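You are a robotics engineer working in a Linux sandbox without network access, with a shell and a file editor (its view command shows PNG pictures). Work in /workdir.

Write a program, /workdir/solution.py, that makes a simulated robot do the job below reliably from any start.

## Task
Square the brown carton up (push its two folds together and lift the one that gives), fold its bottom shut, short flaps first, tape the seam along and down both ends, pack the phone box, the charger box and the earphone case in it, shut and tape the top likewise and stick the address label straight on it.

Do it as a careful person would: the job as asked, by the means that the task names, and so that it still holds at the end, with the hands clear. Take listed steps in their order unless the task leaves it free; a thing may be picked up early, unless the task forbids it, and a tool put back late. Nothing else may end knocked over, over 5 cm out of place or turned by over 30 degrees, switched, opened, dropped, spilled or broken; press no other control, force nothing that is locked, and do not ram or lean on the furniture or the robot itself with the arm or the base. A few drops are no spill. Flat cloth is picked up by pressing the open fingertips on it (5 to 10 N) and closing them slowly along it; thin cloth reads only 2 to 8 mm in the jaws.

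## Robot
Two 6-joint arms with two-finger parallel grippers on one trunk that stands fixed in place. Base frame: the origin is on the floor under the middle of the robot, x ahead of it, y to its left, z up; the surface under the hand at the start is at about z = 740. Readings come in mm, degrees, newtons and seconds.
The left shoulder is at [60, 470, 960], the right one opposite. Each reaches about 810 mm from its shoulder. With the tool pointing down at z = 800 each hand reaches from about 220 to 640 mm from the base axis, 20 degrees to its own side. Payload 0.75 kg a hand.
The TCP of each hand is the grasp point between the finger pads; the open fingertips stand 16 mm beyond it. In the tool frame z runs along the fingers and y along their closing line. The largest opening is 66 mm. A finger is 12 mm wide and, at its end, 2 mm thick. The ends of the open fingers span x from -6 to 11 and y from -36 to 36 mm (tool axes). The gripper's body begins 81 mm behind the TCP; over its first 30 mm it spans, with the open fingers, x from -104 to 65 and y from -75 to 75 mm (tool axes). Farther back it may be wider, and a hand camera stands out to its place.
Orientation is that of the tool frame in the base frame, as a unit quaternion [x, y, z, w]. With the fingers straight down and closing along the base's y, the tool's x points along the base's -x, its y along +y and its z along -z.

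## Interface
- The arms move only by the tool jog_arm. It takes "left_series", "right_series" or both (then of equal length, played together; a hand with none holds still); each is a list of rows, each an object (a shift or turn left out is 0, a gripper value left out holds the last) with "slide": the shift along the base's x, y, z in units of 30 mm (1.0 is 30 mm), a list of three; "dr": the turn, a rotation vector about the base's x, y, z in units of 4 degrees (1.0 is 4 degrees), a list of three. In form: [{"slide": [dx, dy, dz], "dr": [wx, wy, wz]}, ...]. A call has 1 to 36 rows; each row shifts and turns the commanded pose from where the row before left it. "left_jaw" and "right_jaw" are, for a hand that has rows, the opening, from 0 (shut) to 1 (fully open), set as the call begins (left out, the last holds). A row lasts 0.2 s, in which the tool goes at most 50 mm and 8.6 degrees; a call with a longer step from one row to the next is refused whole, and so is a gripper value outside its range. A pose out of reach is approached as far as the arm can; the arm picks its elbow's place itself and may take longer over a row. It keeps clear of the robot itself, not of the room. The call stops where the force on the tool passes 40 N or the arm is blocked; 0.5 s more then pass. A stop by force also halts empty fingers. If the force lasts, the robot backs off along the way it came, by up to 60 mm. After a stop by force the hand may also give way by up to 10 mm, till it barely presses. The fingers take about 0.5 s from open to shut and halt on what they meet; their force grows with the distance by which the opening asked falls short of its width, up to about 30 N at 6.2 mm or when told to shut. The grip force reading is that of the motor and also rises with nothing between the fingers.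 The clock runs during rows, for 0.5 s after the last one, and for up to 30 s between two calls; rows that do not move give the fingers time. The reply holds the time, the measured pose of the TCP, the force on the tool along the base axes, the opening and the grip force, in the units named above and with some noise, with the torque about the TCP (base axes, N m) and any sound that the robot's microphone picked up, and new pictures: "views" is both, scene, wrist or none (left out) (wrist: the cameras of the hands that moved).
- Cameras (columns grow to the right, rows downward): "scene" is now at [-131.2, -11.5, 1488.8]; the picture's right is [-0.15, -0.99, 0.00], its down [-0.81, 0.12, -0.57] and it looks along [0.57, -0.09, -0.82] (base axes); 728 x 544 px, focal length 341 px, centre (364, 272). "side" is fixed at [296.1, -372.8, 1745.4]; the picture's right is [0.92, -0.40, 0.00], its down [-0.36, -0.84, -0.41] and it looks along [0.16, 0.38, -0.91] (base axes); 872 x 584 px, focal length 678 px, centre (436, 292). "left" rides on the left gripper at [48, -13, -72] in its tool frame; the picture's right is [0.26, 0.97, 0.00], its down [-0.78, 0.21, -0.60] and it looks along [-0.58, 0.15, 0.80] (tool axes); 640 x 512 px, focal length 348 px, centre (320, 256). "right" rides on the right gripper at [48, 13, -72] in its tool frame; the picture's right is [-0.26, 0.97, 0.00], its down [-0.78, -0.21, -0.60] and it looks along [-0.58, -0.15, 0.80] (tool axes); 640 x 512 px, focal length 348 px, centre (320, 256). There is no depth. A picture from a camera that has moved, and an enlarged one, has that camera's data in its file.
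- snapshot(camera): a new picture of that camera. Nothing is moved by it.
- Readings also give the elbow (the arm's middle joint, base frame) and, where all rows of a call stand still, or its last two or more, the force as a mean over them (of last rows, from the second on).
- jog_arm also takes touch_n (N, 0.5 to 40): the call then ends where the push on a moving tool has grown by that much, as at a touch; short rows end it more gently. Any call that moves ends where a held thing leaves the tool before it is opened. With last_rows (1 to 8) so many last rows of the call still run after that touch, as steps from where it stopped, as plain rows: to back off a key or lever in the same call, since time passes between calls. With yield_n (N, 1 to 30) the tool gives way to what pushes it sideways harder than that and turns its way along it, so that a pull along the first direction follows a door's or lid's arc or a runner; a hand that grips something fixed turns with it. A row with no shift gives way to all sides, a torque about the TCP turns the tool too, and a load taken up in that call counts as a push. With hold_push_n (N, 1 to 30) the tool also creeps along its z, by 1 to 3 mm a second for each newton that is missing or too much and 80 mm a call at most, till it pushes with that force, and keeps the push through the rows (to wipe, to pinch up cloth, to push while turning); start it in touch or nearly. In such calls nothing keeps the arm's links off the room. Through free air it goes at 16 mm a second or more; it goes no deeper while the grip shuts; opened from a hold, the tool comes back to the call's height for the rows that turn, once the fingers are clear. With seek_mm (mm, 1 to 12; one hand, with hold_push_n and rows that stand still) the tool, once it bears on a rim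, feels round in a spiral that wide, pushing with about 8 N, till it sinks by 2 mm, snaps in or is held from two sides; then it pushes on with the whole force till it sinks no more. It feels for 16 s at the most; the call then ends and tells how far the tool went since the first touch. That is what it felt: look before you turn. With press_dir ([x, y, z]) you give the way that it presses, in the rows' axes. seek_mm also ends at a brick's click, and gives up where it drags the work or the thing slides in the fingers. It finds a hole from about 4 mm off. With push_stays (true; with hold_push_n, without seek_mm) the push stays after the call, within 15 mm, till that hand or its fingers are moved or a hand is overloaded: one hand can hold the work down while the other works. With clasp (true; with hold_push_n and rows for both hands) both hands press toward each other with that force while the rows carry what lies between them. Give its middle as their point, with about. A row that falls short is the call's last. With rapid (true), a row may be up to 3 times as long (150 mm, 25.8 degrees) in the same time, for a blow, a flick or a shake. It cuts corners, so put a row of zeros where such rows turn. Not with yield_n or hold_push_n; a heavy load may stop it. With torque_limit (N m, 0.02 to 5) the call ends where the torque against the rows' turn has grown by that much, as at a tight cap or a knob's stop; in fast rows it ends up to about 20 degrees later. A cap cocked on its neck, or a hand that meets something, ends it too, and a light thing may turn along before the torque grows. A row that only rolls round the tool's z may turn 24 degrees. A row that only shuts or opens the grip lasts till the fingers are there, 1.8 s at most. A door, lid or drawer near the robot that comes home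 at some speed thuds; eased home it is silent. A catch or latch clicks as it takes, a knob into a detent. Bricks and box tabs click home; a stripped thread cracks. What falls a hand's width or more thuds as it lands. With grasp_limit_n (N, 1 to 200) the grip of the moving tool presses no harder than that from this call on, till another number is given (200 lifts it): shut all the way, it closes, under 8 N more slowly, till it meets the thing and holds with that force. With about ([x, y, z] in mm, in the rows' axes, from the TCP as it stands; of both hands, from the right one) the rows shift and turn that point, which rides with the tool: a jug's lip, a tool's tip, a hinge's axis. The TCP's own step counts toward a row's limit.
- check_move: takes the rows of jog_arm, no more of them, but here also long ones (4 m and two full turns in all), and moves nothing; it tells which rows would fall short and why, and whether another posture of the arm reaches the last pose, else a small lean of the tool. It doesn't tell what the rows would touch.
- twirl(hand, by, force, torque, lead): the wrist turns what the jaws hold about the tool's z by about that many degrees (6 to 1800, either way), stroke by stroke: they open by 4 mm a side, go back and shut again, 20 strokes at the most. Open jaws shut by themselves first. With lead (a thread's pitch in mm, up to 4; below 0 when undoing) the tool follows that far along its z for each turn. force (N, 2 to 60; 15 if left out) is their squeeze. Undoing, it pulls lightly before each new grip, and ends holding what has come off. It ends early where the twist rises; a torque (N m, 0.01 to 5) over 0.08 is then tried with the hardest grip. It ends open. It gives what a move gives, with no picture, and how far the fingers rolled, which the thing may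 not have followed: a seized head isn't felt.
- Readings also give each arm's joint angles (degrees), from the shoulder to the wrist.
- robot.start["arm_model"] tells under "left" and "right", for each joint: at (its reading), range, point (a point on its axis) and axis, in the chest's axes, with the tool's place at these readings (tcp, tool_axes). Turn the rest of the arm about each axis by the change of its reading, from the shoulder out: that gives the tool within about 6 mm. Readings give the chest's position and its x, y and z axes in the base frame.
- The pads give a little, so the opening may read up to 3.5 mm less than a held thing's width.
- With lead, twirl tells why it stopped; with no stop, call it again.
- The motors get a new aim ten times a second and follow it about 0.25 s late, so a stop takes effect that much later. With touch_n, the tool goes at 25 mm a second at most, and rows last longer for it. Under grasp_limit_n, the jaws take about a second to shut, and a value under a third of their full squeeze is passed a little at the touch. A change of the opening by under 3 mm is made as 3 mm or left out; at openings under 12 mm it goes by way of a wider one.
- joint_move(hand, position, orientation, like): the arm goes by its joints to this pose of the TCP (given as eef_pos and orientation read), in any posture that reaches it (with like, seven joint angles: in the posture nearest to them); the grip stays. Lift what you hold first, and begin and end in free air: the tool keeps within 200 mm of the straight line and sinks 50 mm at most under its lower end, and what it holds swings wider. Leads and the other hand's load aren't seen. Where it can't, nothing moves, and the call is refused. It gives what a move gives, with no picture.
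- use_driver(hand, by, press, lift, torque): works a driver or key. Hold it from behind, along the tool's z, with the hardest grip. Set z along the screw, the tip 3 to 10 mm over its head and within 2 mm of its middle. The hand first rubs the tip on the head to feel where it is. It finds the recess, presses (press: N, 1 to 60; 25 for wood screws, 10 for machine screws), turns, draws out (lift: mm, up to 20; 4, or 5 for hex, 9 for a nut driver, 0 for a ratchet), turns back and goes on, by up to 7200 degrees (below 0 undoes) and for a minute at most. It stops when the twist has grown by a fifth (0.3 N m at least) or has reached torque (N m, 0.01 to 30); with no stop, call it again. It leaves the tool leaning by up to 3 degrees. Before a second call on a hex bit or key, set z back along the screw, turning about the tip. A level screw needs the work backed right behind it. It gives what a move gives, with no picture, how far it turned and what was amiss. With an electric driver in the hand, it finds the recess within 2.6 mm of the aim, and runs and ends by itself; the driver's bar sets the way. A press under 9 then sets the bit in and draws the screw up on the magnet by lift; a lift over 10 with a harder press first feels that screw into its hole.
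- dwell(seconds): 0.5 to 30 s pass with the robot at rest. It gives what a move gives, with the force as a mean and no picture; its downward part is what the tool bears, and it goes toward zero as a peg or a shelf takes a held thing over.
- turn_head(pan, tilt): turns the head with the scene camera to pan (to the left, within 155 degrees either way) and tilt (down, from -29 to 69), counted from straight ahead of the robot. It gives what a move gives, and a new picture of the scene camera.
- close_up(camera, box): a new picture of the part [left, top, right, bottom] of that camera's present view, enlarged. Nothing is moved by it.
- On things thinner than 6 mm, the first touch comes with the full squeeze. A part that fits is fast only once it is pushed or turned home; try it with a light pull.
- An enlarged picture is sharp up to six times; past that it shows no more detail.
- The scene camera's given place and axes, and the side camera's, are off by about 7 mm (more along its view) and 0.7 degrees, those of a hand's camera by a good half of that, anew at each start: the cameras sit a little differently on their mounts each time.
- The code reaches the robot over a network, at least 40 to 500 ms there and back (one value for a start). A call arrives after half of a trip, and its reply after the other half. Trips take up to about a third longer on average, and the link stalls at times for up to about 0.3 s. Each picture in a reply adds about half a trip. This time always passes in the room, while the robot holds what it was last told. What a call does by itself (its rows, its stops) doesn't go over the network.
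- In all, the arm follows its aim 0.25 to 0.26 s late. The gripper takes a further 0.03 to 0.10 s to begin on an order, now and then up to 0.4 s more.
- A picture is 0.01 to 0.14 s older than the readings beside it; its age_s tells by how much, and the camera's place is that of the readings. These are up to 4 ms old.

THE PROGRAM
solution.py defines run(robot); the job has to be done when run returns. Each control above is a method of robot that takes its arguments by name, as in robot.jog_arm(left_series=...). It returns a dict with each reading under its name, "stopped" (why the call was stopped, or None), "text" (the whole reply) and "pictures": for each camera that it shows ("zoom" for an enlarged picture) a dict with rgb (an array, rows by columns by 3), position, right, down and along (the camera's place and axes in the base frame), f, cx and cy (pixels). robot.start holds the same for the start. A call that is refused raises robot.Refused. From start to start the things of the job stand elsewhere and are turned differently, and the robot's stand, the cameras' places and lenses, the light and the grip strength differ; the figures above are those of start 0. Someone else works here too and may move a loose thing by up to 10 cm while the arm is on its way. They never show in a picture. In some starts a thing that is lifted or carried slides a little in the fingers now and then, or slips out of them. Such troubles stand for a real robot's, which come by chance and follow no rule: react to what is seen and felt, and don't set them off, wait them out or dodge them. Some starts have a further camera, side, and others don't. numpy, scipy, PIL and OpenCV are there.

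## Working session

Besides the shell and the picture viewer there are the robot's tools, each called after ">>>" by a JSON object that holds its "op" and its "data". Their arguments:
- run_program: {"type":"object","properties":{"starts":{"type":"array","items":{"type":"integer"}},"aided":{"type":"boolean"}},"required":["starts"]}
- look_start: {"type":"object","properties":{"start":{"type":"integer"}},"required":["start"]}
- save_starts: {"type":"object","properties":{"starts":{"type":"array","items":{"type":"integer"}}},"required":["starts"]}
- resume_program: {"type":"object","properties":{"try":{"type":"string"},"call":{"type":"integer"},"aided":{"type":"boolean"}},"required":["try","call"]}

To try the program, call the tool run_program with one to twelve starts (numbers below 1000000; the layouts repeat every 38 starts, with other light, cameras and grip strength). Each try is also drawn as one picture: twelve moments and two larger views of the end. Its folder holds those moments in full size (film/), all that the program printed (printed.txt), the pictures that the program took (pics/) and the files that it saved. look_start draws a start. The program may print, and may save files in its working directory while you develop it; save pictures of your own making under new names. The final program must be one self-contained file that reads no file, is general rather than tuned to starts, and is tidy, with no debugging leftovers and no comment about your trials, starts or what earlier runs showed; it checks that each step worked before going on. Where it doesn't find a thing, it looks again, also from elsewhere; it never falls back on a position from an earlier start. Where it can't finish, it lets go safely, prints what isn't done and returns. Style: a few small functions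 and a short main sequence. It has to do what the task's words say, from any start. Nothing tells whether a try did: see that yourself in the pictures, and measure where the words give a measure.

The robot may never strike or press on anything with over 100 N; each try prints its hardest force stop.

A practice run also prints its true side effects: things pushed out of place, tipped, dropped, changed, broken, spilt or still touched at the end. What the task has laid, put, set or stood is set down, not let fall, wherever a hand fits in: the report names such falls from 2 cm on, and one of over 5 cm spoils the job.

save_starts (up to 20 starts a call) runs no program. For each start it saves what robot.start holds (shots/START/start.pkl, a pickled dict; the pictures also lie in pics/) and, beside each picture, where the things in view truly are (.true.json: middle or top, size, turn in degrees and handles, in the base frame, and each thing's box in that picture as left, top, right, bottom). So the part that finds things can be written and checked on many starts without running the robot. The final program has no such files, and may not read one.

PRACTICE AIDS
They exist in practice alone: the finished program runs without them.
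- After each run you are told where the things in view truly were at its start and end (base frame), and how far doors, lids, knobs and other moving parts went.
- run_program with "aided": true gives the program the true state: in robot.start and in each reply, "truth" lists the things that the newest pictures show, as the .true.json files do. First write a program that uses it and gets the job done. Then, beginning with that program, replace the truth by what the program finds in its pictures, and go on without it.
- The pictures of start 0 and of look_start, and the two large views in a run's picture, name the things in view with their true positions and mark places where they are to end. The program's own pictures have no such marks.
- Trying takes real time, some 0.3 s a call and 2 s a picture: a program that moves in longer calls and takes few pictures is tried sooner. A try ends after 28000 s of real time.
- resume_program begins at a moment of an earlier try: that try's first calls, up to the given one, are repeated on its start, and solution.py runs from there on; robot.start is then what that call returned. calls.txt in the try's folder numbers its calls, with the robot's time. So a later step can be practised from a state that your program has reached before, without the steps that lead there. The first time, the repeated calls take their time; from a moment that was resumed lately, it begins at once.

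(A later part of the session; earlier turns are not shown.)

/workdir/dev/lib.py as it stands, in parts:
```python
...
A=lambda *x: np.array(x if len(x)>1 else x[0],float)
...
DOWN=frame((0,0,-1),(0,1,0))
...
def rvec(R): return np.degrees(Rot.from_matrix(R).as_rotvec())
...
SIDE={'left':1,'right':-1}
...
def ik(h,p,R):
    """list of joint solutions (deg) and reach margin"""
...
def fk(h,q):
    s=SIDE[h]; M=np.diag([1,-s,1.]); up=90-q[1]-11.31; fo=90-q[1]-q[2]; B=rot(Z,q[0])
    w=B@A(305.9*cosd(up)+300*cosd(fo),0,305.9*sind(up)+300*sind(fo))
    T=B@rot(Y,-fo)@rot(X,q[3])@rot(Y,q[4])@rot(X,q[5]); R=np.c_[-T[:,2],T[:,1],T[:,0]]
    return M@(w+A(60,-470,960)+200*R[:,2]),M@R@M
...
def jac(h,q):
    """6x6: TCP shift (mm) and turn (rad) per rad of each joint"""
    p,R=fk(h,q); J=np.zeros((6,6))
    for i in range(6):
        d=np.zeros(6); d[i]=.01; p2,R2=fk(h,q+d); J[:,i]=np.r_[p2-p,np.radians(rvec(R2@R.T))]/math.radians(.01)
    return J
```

```bash
cd /workdir; cat dry.py; for f in e10 e14 e18 e19 e21 e22; do echo "#### $f"; cat dev/$f.py; done; python3 -c "
import json
t=json.load(open('shots/25/pics/000_scene.true.json'))
for x in (t if isinstance(t,list) else t['things']): print({k:v for k,v in x.items() if k!='box'})
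"
```

```text
#!/usr/bin/env python3
"""kinematic dry run of solution.py: only reach/joint problems are printed"""
import sys,io,contextlib,pickle,base64,os
os.chdir('/workdir/tmp'); G={}; exec(open('../solution.py').read(),G); globals().update({k:G[k] for k in('A','Rot','ik','track','np','SIDE','margin')})
st=pickle.loads(base64.b64decode(G['STATE'])) if G['STATE'] else None
class Fake:
    def __init__(s):
        d=pickle.load(open('../shots/25/start.pkl','rb')); s.start=dict(d); s.P={}; s.q={}; s.pics=d['pictures']
        if not st:
            sys.path.insert(0,'..'); os.chdir('..'); from tab import truth; s.start['truth']=list(truth(25).values()); os.chdir('tmp')
        for h in SIDE:
            s.P[h]=st['cmd'][h] if st else (A(d[h+'_eef_pos']),Rot.from_quat(d[h+'_orientation']).as_matrix())
            s.q[h]=st['qs'][h] if st and 'qs' in st else ik(h,*s.P[h])[0][0]
        s.start.update(s.out())
    def out(s):
        r={'stopped':None,'text':'','pictures':dict(s.pics,zoom=s.pics['scene'])}
        for h in SIDE:
            r.update({h+'_eef_pos':s.P[h][0],h+'_orientation':Rot.from_matrix(s.P[h][1]).as_quat(),h+'_wrist_force':[0,0,0],h+'_wrist_torque':[0,0,0],h+'_width':20,h+'_grip_force':0,h+'_joint angles':np.insert(s.q[h],2,0)})
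        return r
    def jog_arm(s,**k):
        for h in SIDE:
            for row in k.get(h+'_series',[]):
                s.P[h]=(s.P[h][0]+30*A(row['slide']),Rot.from_rotvec(np.radians(4*A(row['dr']))).as_matrix()@s.P[h][1]); s.q[h]=track(h,s.q[h],[s.P[h]])[0]
        return s.out()
    def __getattr__(s,n): return lambda **k: s.out()
G['DRY']=True
buf=io.StringIO()
with contextlib.redirect_stdout(buf): G['run'](Fake())
L=buf.getvalue().split('\n'); bad=[l for l in L if 'UNREACH' in l]
print(*bad,sep='\n')
if 'Traceback' in buf.getvalue(): print(*L[-8:],sep='\n')
print('dry done')
#### e10
def flat_pose(b):
    w=b.T['back wall']; ax=A(w['axis']); yaw=math.degrees(math.atan2(ax[1],ax[0]))+90; u=rot(Z,yaw)@X
    return A(w['centre'])-u*75,yaw
def wall(b,side,s,th=None):
    c=A(b.T['brown carton']['centre']); th=b.T['left wall']['now'] if th is None else th
    return c+(0,side*112-s*cosd(th),s*sind(th))
def fork(P,t,which):
    R=frame((0,sind(t),-cosd(t)),y=(0,cosd(t),sind(t))); return (A(P)-16*R[:,2]-which*33*R[:,1],R)
def main(b):
    RL=frame((0,-1,-1.1),x=(0,1,-1)); RR=frame((0,0.5,-1),x=(0,-1,0))
    c,yaw=flat_pose(b)
    def pair(c,dz): return dict(left=tipto(c+(0,150,dz),RL),right=tipto(c+(0,-130,dz),RR))
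    b.move(**pair(c,100),lj=0.8,rj=0.8); b.head(-10,50)
    b.reach(**pair(c,20)); b.move(**pair(c,-4),v=8)
    b.move(**pair(c+(-55,-10,0),-2),v=8)
    b.move(**pair(c+(-40,-10,0),40),v=20)
    c,yaw=flat_pose(b); print(c,yaw); c[2]=740
    tip=lambda P,R,k:(A(P)-16*R[:,2]-k*27*R[:,1],R)
    R1=RR@rot(Z,-45); R2=rot(Z,45)@RR@rot(X,-10)
    b.move(left=tipto(c+(0,205,60),RL),right=tip(c+(-10,-207,60),R1,1))
    b.move(left=tipto(c+(0,205,2),RL),right=tip(c+(-10,-207,-4),R1,1),v=10); b.show('down')
    b.move(left=(b.cmd['left'][0]+(0,-30,0),None),right=(b.cmd['right'][0]+(0,26,0),None),v=4,rest=1); b.show('squeeze')
    p0=b.pos('right')+16*R1[:,2]+27*R1[:,1]; p0[0]=c[0]-10
    def arc(a):
        r=152-np.interp(a,(0,30,60),(16,16,8)); return p0+(0,152-r*cosd(a),r*sind(a))
    for a0 in (0,30,60):
        b.go('right',[tip(arc(a),R1,1) for a in range(a0+5,a0+31,5)],v=12); b.carton(str(a0+30))
    b.show()
    Pa=arc(90)+(0,-50,0)
    b.move(left=(b.cmd['left'][0]+(0,-45,6),None),right=tip(Pa,R1,1),v=10); b.carton('slid')
    U=Pa-54*R2[:,1]; U[2]=Pa[2]+2
    b.go('right',*tip(U,R2,-1),w=4); b.carton('roof'); b.show(); b.zoom(Pa,60)
    b.move(left=[(b.cmd['left'][0]+(0,50,10),None),(b.cmd['left'][0]+(0,150,100),None)],v=25); b.carton('left off')
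    arc=lambda a,dz=0:tip(U+(0,-153*cosd(a),153*(sind(a)-1)+dz),R2,-1)
    b.go('right',[arc(a) for a in range(95,131,5)],v=10); b.carton('bent'); b.show()
    b.go('right',[arc(a,4) for a in range(130,89,-5)],v=10); b.carton('back')
    b.by('right',(0,0,60),v=10); b.carton('free')
    th=b.T['left wall']['now']; C=(wall(b,1,105)+wall(b,-1,105))/2; assert abs(th-90)<20
    H=lambda C,a,D:hug(C,Y,rot(Y,a)@X,D,(25-a/4,0),roll=(0,-90))
    P=H(C,0,150)
    b.move(left=[(None,None),P['left']],right=[(b.cmd['right'][0]+(0,-110,0),None),P['right']],v=25,rj=1); b.carton('pre')
    b.reach(**H(C,0,130)); b.carton(); D=100
    b.move(**H(C,0,D),v=4,rest=2); b.show(str(D)); b.carton()
    b.move(**H(C+(0,0,90),0,D),v=10,rest=1); b.show('lift'); b.carton()
    C2=A(430,-170,910)
    b.move(**both([H(C+(0,0,90)+(C2-C-(0,0,90))*a/90,a,D) for a in range(10,91,10)]),w=5,rest=1); b.show('rolled'); b.carton()
    b.zoom(C2,250)
    b.move(**H((430,-170,862),90,D),v=6,rest=1); b.show('down'); b.carton()
    b.move(**H((430,-170,866),90,150),v=6,rest=1); b.carton('free')
    b.zoom(C2,250);b.zoom(C2,250,'side')
#### e14
def main(b):
    V=A(420,-130,900)
    c,t,w=box(b)
    R=frame(-Z+0.3*t,x=-t); P=c+w*77-t*0+Z*48
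    b.move(left=[(b.cmd['left'][0]+(0,80,60),None),((300,200,1050),None)],right=[(b.cmd['right'][0]+(0,-20,50),None),(P+Z*60-18*t,frame(-Z+0.3*t,x=t))])
    R=frame(-Z+0.3*t,x=t)
    b.reach(right=(P,R),v=15); b.by('right',(0,0,0),jaw=0,rest=3); b.carton('pinch')
    b.by('right',(0,0,25),v=10); G=rot(Z,135-math.degrees(math.atan2(t[1],t[0]))); c2=A(430,-100,912)
    b.go('right',c2+G@(P-c)+Z*25,G@R,v=15,w=5); b.by('right',(0,0,-25),v=6); b.carton('set')
    b.by('right',(0,0,0),jaw=1,rest=3); b.by('right',(10,-10,70),v=15); b.carton('free'); b.zoom(V,250)
    if 'DRY' in globals(): b.T['inside']['top']=[430,-100,906]; b.T['brown carton']['yaw']=135
    c,t,w=box(b)
    def Q(h,a,o=0,r=58):
        s=SIDE[h]; n=-s*w      # outward normal of that hand's flap: left takes the far-left one
        R=frame((0.1,-1,-0.8),x=-Z) if s>0 else frame(-Z-n*1.1,x=-Z)
        return tipto(c+n*75+(Z*cosd(a)-n*sind(a))*r+(Z*sind(a)+n*cosd(a))*(6+o),R)
    b.move(left=[Q('left',0,50,100),Q('left',0,20)],right=[Q('right',0,50,120),Q('right',0,20)],lj=0,rj=1)
    for a0 in(0,30,60):
        b.move(**{h:[Q(h,a) for a in range(a0,a0+31,5)] for h in SIDE},v=15); b.carton(str(a0+30)); b.show(); b.zoom(V,250)
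    b.move(**{h:[Q(h,a) for a in range(90,24,-15)] for h in SIDE},v=25); b.carton('rel')
    b.zoom(V,250);b.zoom(V,250,'side')
#### e18
def main(b):
    c,t,w=box(b); c[2]=908; print(c,t)
    def Q(s,a,r=48,o=0):
        n=s*t; z=-n*sind(20)-Z*cosd(20); R=frame(z,x=t)
        return tipto(c+n*110+(Z*cosd(a)-n*sind(a))*r+(Z*sind(a)+n*cosd(a))*(6+o),R)
    P=lambda a,**k:{'left':Q(1,a,**k),'right':Q(-1,a,**k)}
    b.move(**{h:(p+Z*30+SIDE[h]*t*40,R) for h,(p,R) in P(45).items()},lj=0,rj=0)
    b.reach(**P(45,o=10)); flaps(b,'over')
    for a in (70,100,130,150,165):
        b.move(**both([P(a-15),P(a)]),v=8); flaps(b,a)
    b.zoom(c,250)
    b.call('dwell',seconds=30); flaps(b,'dwelt')
    b.move(**both([P(a) for a in (140,120,100,80,50)]),v=20); flaps(b,'rel')
    b.move(**{h:(p+Z*30+SIDE[h]*t*40,R) for h,(p,R) in P(45).items()}); flaps(b,'up'); b.zoom(c,250)
#### e19
def main(b):
    c,t,w=box(b); V=c
    def Q(h,a,o=0,r=58):
        s=SIDE[h]; n=-s*w
        R=frame((0.1,-1,-0.8),x=-Z) if s>0 else frame(-Z-n*1.1,x=-Z)
        return tipto(c+n*75+(Z*cosd(a)-n*sind(a))*r+(Z*sind(a)+n*cosd(a))*(6+o),R)
    b.move(left=((310,100,1030),None),right=((480,-260,1010),None))
    b.move(left=[Q('left',-10,50,100),Q('left',-10,20)],right=[Q('right',0,50,120),Q('right',0,20)],lj=0,rj=1)
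    for a0 in(0,30,60):
        b.move(**{h:[Q(h,a) for a in range(a0,a0+31,5)] for h in SIDE},v=15); flaps(b,a0+30)
    b.move(**{h:Q(h,90,-10) for h in SIDE},v=15); flaps(b,'press'); b.zoom(V,250)
    b.call('dwell',seconds=30)
    b.move(**{h:[Q(h,a) for a in range(90,24,-15)] for h in SIDE},v=25); flaps(b,'rel')
    b.move(left=(b.cmd['left'][0]+(0,20,40),None),right=((380,-380,1020),None))
    if 'DRY' not in globals(): c,t,w=box(b)
    R=frame(-Z-t,x=-Z); P=c+t*75
    b.reach(left=tipto(P+Z*70,R),lj=1); b.zoom(V,250)
    for z in (30,10,0,-8): b.go('left',*tipto(P+Z*z,R),v=10); flaps(b,z)
    b.zoom(V,250)
    g=b.T['blue tape gun']; u=rot(Z,g['yaw'])@X; v=np.cross(Z,u); a=30
    R=frame(-Z*cosd(a)+u*sind(a),y=v); P=A(g['handles'][0])+u*35-Z*3
    b.go('right',P-R[:,2]*120,R,jaw=1)
    b.reach(right=(P,R),v=15); b.by('right',(0,0,0),jaw=0,rest=5)
    G0=np.c_[u,v,Z]; grip_from_truth(b,G0)
    b.by('right',(0,0,60),v=8,rest=2); grip_from_truth(b); gshow(b,'lift')
    b.by('right',(0,30,150),v=15,rest=2); grip_from_truth(b)
    for al in (-10,20,45,65):
        for d in (-130,0,130): print(al,d,ik('right',*gun_pose(b,c+t*d,gun_frame(t,al))))
#### e21
def main(b):
    rng=np.random.default_rng(0)
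    base=A(15,0,85,0,60,0)
    for i in range(60):
        tgt={}
        for h in SIDE:
            q0=min(ik(h,*b.cmd[h])[0],key=lambda c:np.abs(c-b.q(h)).sum())
            while True:
                q=(base+rng.uniform(-1,1,6)*(15,25,25,60,45,60)) if i%4==0 else q0+rng.uniform(-1,1,6)*(4 if i%4==1 else 1.5)
                p,R=fk(h,q)
                if p[2]>960 and SIDE[h]*p[1]>190 and abs(p[1])<480 and 300<p[0]<560 and ik(h,p,R)[1]>20 and q[4]>12: break
            tgt[h]=[fk(h,q0+(q-q0)*(k+1)/6) for k in range(6)] if i%4==0 else [fk(h,q)]
        b.move(**tgt)
#### e22
def main(b):
    c,t,w=box(b); c[2]=900
    b.by('right',(0,0,110),v=15); b.by('right',(60,-330,0)); b.by('left',(0,100,60))
    b.zoom(c+t*110,110); b.zoom(c-t*110,110,'side')
{'name': 'brown carton', 'centre': [430.0, -145.0, 742.0], 'size': [220.0, 96.0, 4.0], 'yaw': -90.0, 'tilt': 0, 'foot_top_z': [740.0, 743.0]}
{'name': 'phone box', 'centre': [320.0, 80.0, 757.0], 'size': [140.0, 58.0, 34.0], 'yaw': -88.0, 'tilt': 0, 'foot_top_z': [740.0, 774.0]}
{'name': 'brown carton inside', 'top': [388.0, -145.0, 818.0], 'size': [208.0, 138.0], 'yaw': -90.0}
{'name': 'charger box', 'centre': [396.0, 152.0, 757.0], 'size': [50.0, 75.0, 34.0], 'yaw': 4.0, 'tilt': 0, 'foot_top_z': [740.0, 774.0]}
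{'name': 'earphone case', 'centre': [604.0, -40.0, 752.0], 'size': [46.0, 58.0, 24.0], 'yaw': -114.0, 'tilt': 0, 'foot_top_z': [740.0, 764.0]}
{'name': 'address label', 'centre': [585.0, 80.0, 815.0], 'size': [76.0, 114.0, 0.0], 'yaw': -90.0, 'tilt': 0, 'foot_top_z': [814.0, 816.0]}
{'name': 'brown carton back wall', 'centre': [430.0, -295.0, 751.0], 'moves': 'turns', 'axis': [-1.0, 0.0, 0.0], 'pivot': [430.0, -405.0, 749.0], 'now': 178.0, 'shut_open': [90.0, 0.0]}
{'name': 'brown carton back top flap', 'centre': [516.0, -295.0, 751.0], 'handles': [[546.0, -295.0, 751.0]], 'moves': 'turns', 'axis': [0.0, 1.0, 0.0], 'pivot': [478.0, -295.0, 751.0], 'now': 0.0, 'shut_open': [90.0, 0.0]}
{'name': 'brown carton back bottom flap', 'centre': [344.0, -295.0, 751.0], 'handles': [[314.0, -331.0, 751.0]], 'moves': 'turns', 'axis': [0.0, -1.0, 0.0], 'pivot': [382.0, -295.0, 751.0], 'now': 0.0, 'shut_open': [90.0, 0.0]}
{'name': 'brown carton front top flap', 'centre': [516.0, -145.0, 742.0], 'handles': [[546.0, -145.0, 742.0]], 'moves': 'turns', 'axis': [0.0, -1.0, 0.0], 'pivot': [478.0, -145.0, 742.0], 'now': 0.0, 'shut_open': [90.0, 0.0]}
{'name': 'brown carton left wall', 'centre': [430.0, -110.0, 748.0], 'moves': 'turns', 'axis': [-1.0, 0.0, 0.0], 'pivot': [430.0, -185.0, 749.0], 'now': 2.0, 'shut_open': [90.0, 0.0]}
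{'name': 'brown carton left top flap', 'centre': [512.0, -110.0, 748.0], 'handles': [[542.0, -110.0, 748.0]], 'moves': 'turns', 'axis': [0.0, 1.0, -0.03], 'pivot': [474.0, -110.0, 748.0], 'now': 0.0, 'shut_open': [90.0, 0.0]}
{'name': 'brown carton front bottom flap', 'centre': [344.0, -145.0, 742.0], 'handles': [[314.0, -109.0, 742.0]], 'moves': 'turns', 'axis': [0.0, 1.0, 0.0], 'pivot': [382.0, -145.0, 742.0], 'now': 0.0, 'shut_open': [90.0, 0.0]}
{'name': 'brown carton left bottom flap', 'centre': [348.0, -110.0, 748.0], 'handles': [[318.0, -134.0, 749.0]], 'moves': 'turns', 'axis': [0.0, -1.0, 0.03], 'pivot': [386.0, -110.0, 748.0], 'now': 0.0, 'shut_open': [90.0, 0.0]}
{'name': 'blue tape gun', 'centre': [464.0, -543.0, 769.0], 'size': [307.0, 125.0, 58.0], 'yaw': 5.0, 'tilt': 0, 'foot_top_z': [740.0, 798.0], 'handles': [[372.0, -568.0, 769.0]]}
{'name': 'yellow test lead', 'centre': [325.0, 336.0, 743.0], 'corners': [[303.0, 452.0, 746.0], [308.0, 240.0, 742.0], [344.0, 238.0, 742.0], [347.0, 452.0, 746.0]], 'top_z': 746.0}
```

View /workdir/start0/pics/000_scene.png

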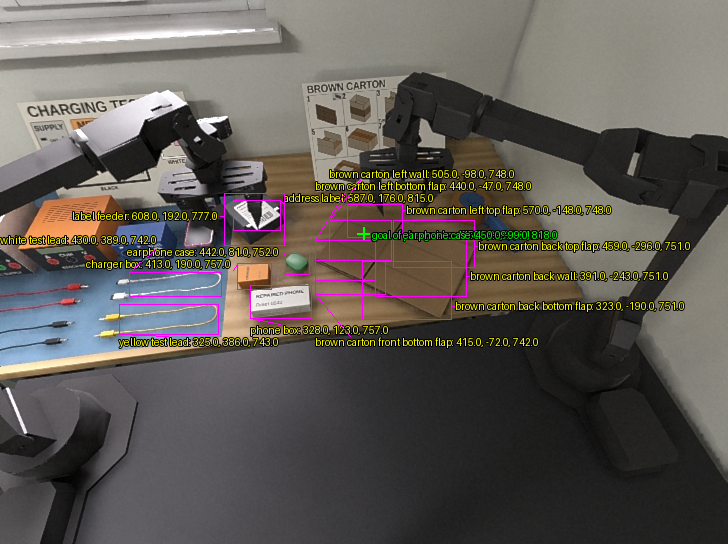

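View /workdir/start0/pics/000_side.png

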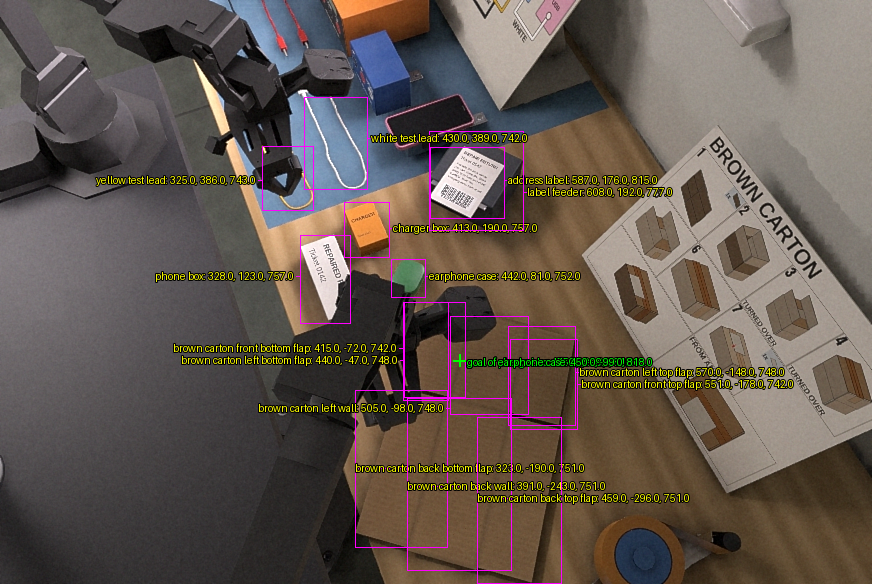

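```bash
cd /workdir; grep -n "fork(" dev/e[1-9].py | head; ls runs | tail -12; python3 - <<'E'
import pickle,glob,sys
exec(open('dev/lib.py').read())
d=pickle.load(open('shots/25/start.pkl','rb')); print(d['text'][:1500]); print(d.keys())
for run in glob.glob('runs/049_*'):
    rec=pickle.load(open(run+'/rec.pkl','rb')); E=[];ER=[]
    for n,cmd,r in rec:
        for h in SIDE:
            p,R=fk(h,np.delete(A(r[h+'_joint angles']),2)); E.append(p-r[h+'_eef_pos']); ER.append(rvec(R@Rot.from_quat(r[h+'_orientation']).as_matrix().T))
    print(run,np.mean(E,0),np.std(E,0),np.std(ER,0)*10)
import numpy as np
for s in range(0,38,4):
    d=pickle.load(open(f'shots/{s}/start.pkl','rb')); print(s,d['chest position'],d['chest axes'],d['head pan, tilt'],d['arm_model']['left'][0]['point'] if isinstance(d['arm_model']['left'],list) else str(d['arm_model']['left'])[:150], list(d['pictures']))
E
```

```text
045_start25
046_start25
047_start25
048_start25
049_start25
049_start3
050_start25
051_start25
052_start25
053_start25
054_start25
055_start25
time: 0.0
left_eef_pos: [329.7, 126.0, 1008.3]
left_orientation: [0.002, 1.0, 0.007, -0.004]
left_wrist_force: [-0.5, 0.7, 0.0]
left_wrist_torque: [0.0, -0.02, 0.02]
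left_width: 66.1
left_grip_force: 0.0
left_joint angles: [51.9, 16.3, 0.0, 78.2, 0.0, 86.5, 51.6]
left_elbow: [146.9, 359.1, 1231.0]
right_eef_pos: [458.2, -274.1, 974.6]
right_orientation: [-0.002, 1.0, -0.004, -0.006]
right_wrist_force: [-0.2, 0.1, 0.1]
right_wrist_torque: [-0.01, 0.02, 0.03]
right_width: 66.1
right_grip_force: 0.0
right_joint angles: [26.2, 18.4, 0.0, 81.5, -0.1, 81.0, 26.0]
right_elbow: [195.9, -403.0, 1226.0]
chest position: [-0.2, -0.1, 960.0]
chest axes: [[1.0, 0.0, 0.0], [0.0, 1.0, 0.0], [0.0, 0.0, 1.0]]
head pan, tilt: [-21.7, 65.6]
dict_keys(['stopped', 'text', 'time', 'left_eef_pos', 'left_orientation', 'left_wrist_force', 'left_wrist_torque', 'left_width', 'left_grip_force', 'left_joint angles', 'left_elbow', 'right_eef_pos', 'right_orientation', 'right_wrist_force', 'right_wrist_torque', 'right_width', 'right_grip_force', 'right_joint angles', 'right_elbow', 'chest position', 'chest axes', 'head pan, tilt', 'pictures', 'arm_model'])
runs/049_start3 [ 0.5  0.  -0.2] [0.3 0.3 0.3] [0.7 0.7 0.7]
runs/049_start25 [ 0.5  0.  -0.2] [0.3 0.3 0.3] [0.7 0.8 0.7]
0 [0.2, -0.0, 960.0] [[1.0, 0.0, 0.0], [0.0, 1.0, 0.0], [0.0, 0.0, 1.0]] [-8.6, 55.1] {'at': [50.56, 9.11, 0.0, 78.91, 0.01, 92.76, 50.31], 'range': [[-175.0, 175.0], [-104.0, 70.0], [0.0, 0.0], [2.0, 178.0], [-175.0, 175.0], [-105.0, 1 ['scene', 'right', 'left', 'side']
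4 [-0.0, 0.1, 959.9] [[1.0, 0.0, 0.0], [0.0, 1.0, 0.0], [0.0, 0.0, 1.0]] [7.1, 53.8] {'at': [36.54, 12.98, 0.0, 87.9, 0.01, 79.99, 36.3], 'range': [[-175.0, 175.0], [-104.0, 70.0], [0.0, 0.0], [2.0, 178.0], [-175.0, 175.0], [-105.0, 12 ['scene', 'right', 'left', 'side']
8 [0.0, -0.2, 959.9] [[1.0, 0.0004, 0.0], [-0.0004, 1.0, 0.0], [0.0, 0.0, 1.0]] [-11.6, 58.0] {'at': [54.11, 26.48, 0.0, 63.96, 0.0, 90.57, 53.82], 'range': [[-175.0, 175.0], [-104.0, 70.0], [0.0, 0.0], [2.0, 178.0], [-175.0, 175.0], [-105.0, 1 ['scene', 'right', 'left', 'side']
12 [-0.0, 0.1, 960.0] [[1.0, 0.0, 0.0], [0.0, 1.0, 0.0], [0.0, 0.0, 1.0]] [4.5, 43.5] {'at': [42.35, 13.99, 0.0, 80.3, 0.0, 86.68, 42.15], 'range': [[-175.0, 175.0], [-104.0, 70.0], [0.0, 0.0], [2.0, 178.0], [-175.0, 175.0], [-105.0, 12 ['scene', 'right', 'left', 'side']
16 [-0.0, 0.1, 960.0] [[1.0, 0.0004, 0.0], [-0.0004, 1.0, 0.0], [0.0, 0.0, 1.0]] [11.2, 44.4] {'at': [60.71, 17.55, 0.0, 65.12, 0.08, 98.3, 60.45], 'range': [[-175.0, 175.0], [-104.0, 70.0], [0.0, 0.0], [2.0, 178.0], [-175.0, 175.0], [-105.0, 1 ['scene', 'right', 'left', 'side']
20 [0.1, -0.0, 960.0] [[1.0, 0.0, 0.0], [0.0, 1.0, 0.0], [0.0, 0.0, 1.0]] [-6.8, 42.5] {'at': [42.87, 16.11, 0.0, 80.62, -0.05, 84.16, 42.6], 'range': [[-175.0, 175.0], [-104.0, 70.0], [0.0, 0.0], [2.0, 178.0], [-175.0, 175.0], [-105.0,  ['scene', 'right', 'left', 'side']
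24 [0.2, -0.1, 960.0] [[1.0, 0.0, 0.0], [0.0, 1.0, 0.0], [0.0, 0.0, 1.0]] [13.6, 49.8] {'at': [51.97, 16.85, 0.01, 81.09, -0.03, 83.02, 51.69], 'range': [[-175.0, 175.0], [-104.0, 70.0], [0.0, 0.0], [2.0, 178.0], [-175.0, 175.0], [-105.0 ['scene', 'right', 'left', 'side']
28 [0.0, -0.1, 960.1] [[1.0, 0.0004, 0.0], [-0.0004, 1.0, 0.0], [0.0, 0.0, 1.0]] [-11.2, 48.4] {'at': [52.49, 19.15, 0.0, 67.85, 0.11, 93.96, 52.25], 'range': [[-175.0, 175.0], [-104.0, 70.0], [0.0, 0.0], [2.0, 178.0], [-175.0, 175.0], [-105.0,  ['scene', 'right', 'left', 'side']
32 [-0.0, -0.1, 960.2] [[1.0, 0.0, 0.0], [0.0, 1.0, 0.0], [0.0, 0.0, 1.0]] [7.0, 51.2] {'at': [51.74, 15.28, 0.0, 74.93, 0.0, 90.74, 51.52], 'range': [[-175.0, 175.0], [-104.0, 70.0], [0.0, 0.0], [2.0, 178.0], [-175.0, 175.0], [-105.0, 1 ['scene', 'right', 'left', 'side']
36 [-0.0, 0.1, 959.9] [[1.0, 0.0, 0.0], [0.0, 1.0, 0.0], [0.0, 0.0, 1.0]] [-9.3, 55.9] {'at': [60.31, 14.74, 0.0, 68.49, 0.07, 97.75, 60.09], 'range': [[-175.0, 175.0], [-104.0, 70.0], [0.0, 0.0], [2.0, 178.0], [-175.0, 175.0], [-105.0,  ['scene', 'right', 'left', 'side']
```

```bash
cd /workdir; cat > tmp/fit.py <<'E'
import pickle,glob,sys
exec(open('dev/lib.py').read())
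from scipy.optimize import least_squares
np.set_printoptions(precision=2)
K=A(1.5,2.6,2.9,.9,1.8,.17)
for run in glob.glob('runs/049_*'):
  rec=pickle.load(open(run+'/rec.pkl','rb'))
  for h in SIDE:
    D=[]
    for n,cmd,r in rec:
        q=np.delete(A(r[h+'_joint angles']),2); D.append((cmd[h],q))
    R0=D[0][0][1]; dR=DOWN@R0.T
    Q=np.array([d[1] for d in D]); dq=np.diff(Q,axis=0)
    def res(x,full=False):
        qc=np.array([min(ik(h,d[0][0]+x[:3],d[0][1]@R0.T@DOWN)[0],key=lambda c:np.abs(c-d[1]).sum()) for d in D[1:]])
        q=Q[1:]; e=qc-q
        up=np.radians(90-q[:,1]-11.31); fo=np.radians(90-q[:,1]-q[:,2])
        m=np.zeros_like(e); m[:,1]=-(x[3]*np.cos(up)+x[4]*np.cos(fo)); m[:,2]=-x[5]*np.cos(fo)
        J=np.array([jac(h,qq)[2] for qq in q]) if 'J' not in C else C['J']; C['J']=J
        m[:,3:5]+=x[6:8]*J[:,3:5]/200; m[:,1:3]+=x[8]*J[:,1:3]/600*0
        r=e-m-x[9:15]*np.sign(dq); ok=np.abs(dq)>0.25
        return (r,ok) if full else r[ok]
    C={}
    s=least_squares(res,np.zeros(15),loss='soft_l1',f_scale=.1); r,ok=res(s.x,True)
    print(run,h,'off',s.x[:3],'sag',s.x[3:8],'fr',s.x[9:],'res',np.array([r[ok[:,j],j].std() for j in range(6)]))
    for j in (1,2):
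        big=np.abs(dq[:,j])>5; sm=ok[:,j]&~big
        print('   j',j,'big',(r[big,j]*np.sign(dq[big,j])).mean().round(2),r[big,j].std().round(2),'small',(r[sm,j]*np.sign(dq[sm,j])).mean().round(2),r[sm,j].std().round(2))
E
python3 tmp/fit.py
```

```text
runs/049_start3 left off [ 2.97 -0.18  8.81] sag [0.81 0.39 0.86 0.52 0.3 ] fr [0.02 0.49 0.48 0.15 0.2  0.16] res [0.3  0.24 0.46 0.44 0.33 0.43]
   j 1 big 0.1 0.24 small -0.05 0.25
   j 2 big -0.04 0.42 small -0.01 0.45
runs/049_start3 right off [-0.89 -0.37  7.64] sag [0.76 0.99 0.23 0.51 0.01] fr [0.18 0.61 0.42 0.16 0.26 0.06] res [0.21 0.29 0.34 0.27 0.23 0.33]
   j 1 big 0.09 0.2 small -0.07 0.32
   j 2 big 0.03 0.33 small -0.03 0.34
runs/049_start25 left off [1.57 0.83 7.83] sag [0.33 0.78 0.45 0.31 0.11] fr [0.1  0.51 0.35 0.22 0.2  0.31] res [0.24 0.23 0.44 0.33 0.31 0.39]
   j 1 big 0.09 0.28 small -0.0 0.2
   j 2 big -0.16 0.47 small 0.04 0.42
runs/049_start25 right off [0.52 1.24 6.87] sag [ 0.29  0.56  0.5   0.28 -0.19] fr [ 0.12  0.56  0.38  0.26  0.16 -0.03] res [0.28 0.3  0.36 0.57 0.25 0.59]
   j 1 big 0.06 0.24 small -0.05 0.31
   j 2 big 0.09 0.26 small -0.1 0.38
```

```bash
cd /workdir; cat runs/*/printed.txt | grep -E "^(TEXT|STOP)" | sed -E 's/^(TEXT|STOP) [0-9]+ /\1 /; s/-?[0-9]+(\.[0-9]+)?/N/g' | sort | uniq -c | sort -rn | cut -c1-330 | head -30; tail -5 runs/055_start25/calls.txt | cut -c1-250; cat runs/0[1-3]*/solution.py 2>/dev/null | grep "fork(" | sort | uniq -c | head; grep -h "fork(" dev/e1[1-7].py | head -5
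```

```text
     17 TEXT heard: rip
      7 TEXT left joints allow a turn about the tool's z of: [N, N] right joints allow a turn about the tool's z of: [N, N]
      3 TEXT right hand out of reach, approached as far as the arm can: row N (row N: the arm would meet the robot's body; short by N mm and N degrees)
      3 STOP stopped in row N (right hand): the force on the tool passed its limit at N N (the readings are from after the stop); the commanded pose is now the measured one
      2 TEXT heard: rip, rip, rip
      2 STOP stopped in row N (right hand): the force on the tool passed its limit at N N (the readin
      2 STOP stopped in row N (left hand): the force on the tool passed its limit at N N (the readings are from after the stop); the commanded pose is now the measured one
      2 STOP stopped in row N (left hand): the force on the tool passed its limit at N N (the readings
      1 TEXT heard: snap, rip, snap
      1 TEXT heard: snap, rip
      1 TEXT heard: snap
      1 STOP stopped in row N (right hand): the held thing left the tool; the commanded pose is now the
      1 STOP stopped in row N (right hand): the force on the tool passed its limit at N N (the reading
      1 STOP stopped in row N (right hand): the force on the tool changed by as much as was asked; the commanded pose now lies on the row's line, as far along as the tool got
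      1 STOP stopped in row N (right hand): the arm was blocked (hand on something outside); the comman
      1 STOP stopped in row N (left hand): the force on the tool changed by as much as was asked; the commanded pose now lies on the row's line, as far along as the tool got
      1 STOP stopped in row N (left hand): the arm was blocked; the commanded pose is now the measured 
161 389.4 s jog_arm
162 392.8 s jog_arm
163 394.5 s jog_arm
164 394.9 s close_up
165 395.4 s close_up
      1         b.go('right',[fork(arc(a),27+a/9,-1) for a in range(a0+5,a0+31,5)],v=12); b.carton(str(a0+30)); b.show()
      1     arc=lambda a,dz=0:fork(U+(0,-153*cosd(a),153*(sind(a)-1)+dz),np.interp(a,(90,120),(37,12)),1)
      1     b.go('right',*fork(U,37,1),v=10); b.show('roof'); b.carton()
      1     b.move(left=(b.cmd['left'][0]+(0,-55,6),None),right=fork(P,37,-1),v=10); b.carton('slid')
      1     b.move(left=tipto(c+(0,200,2),RL),right=fork(c+(0,-205,-5),27,-1),v=10); b.show('down')
      1     b.move(left=tipto(c+(0,200,60),RL),right=fork(c+(0,-205,60),27,-1),rj=1)
     19 def fork(P,t,which):
```

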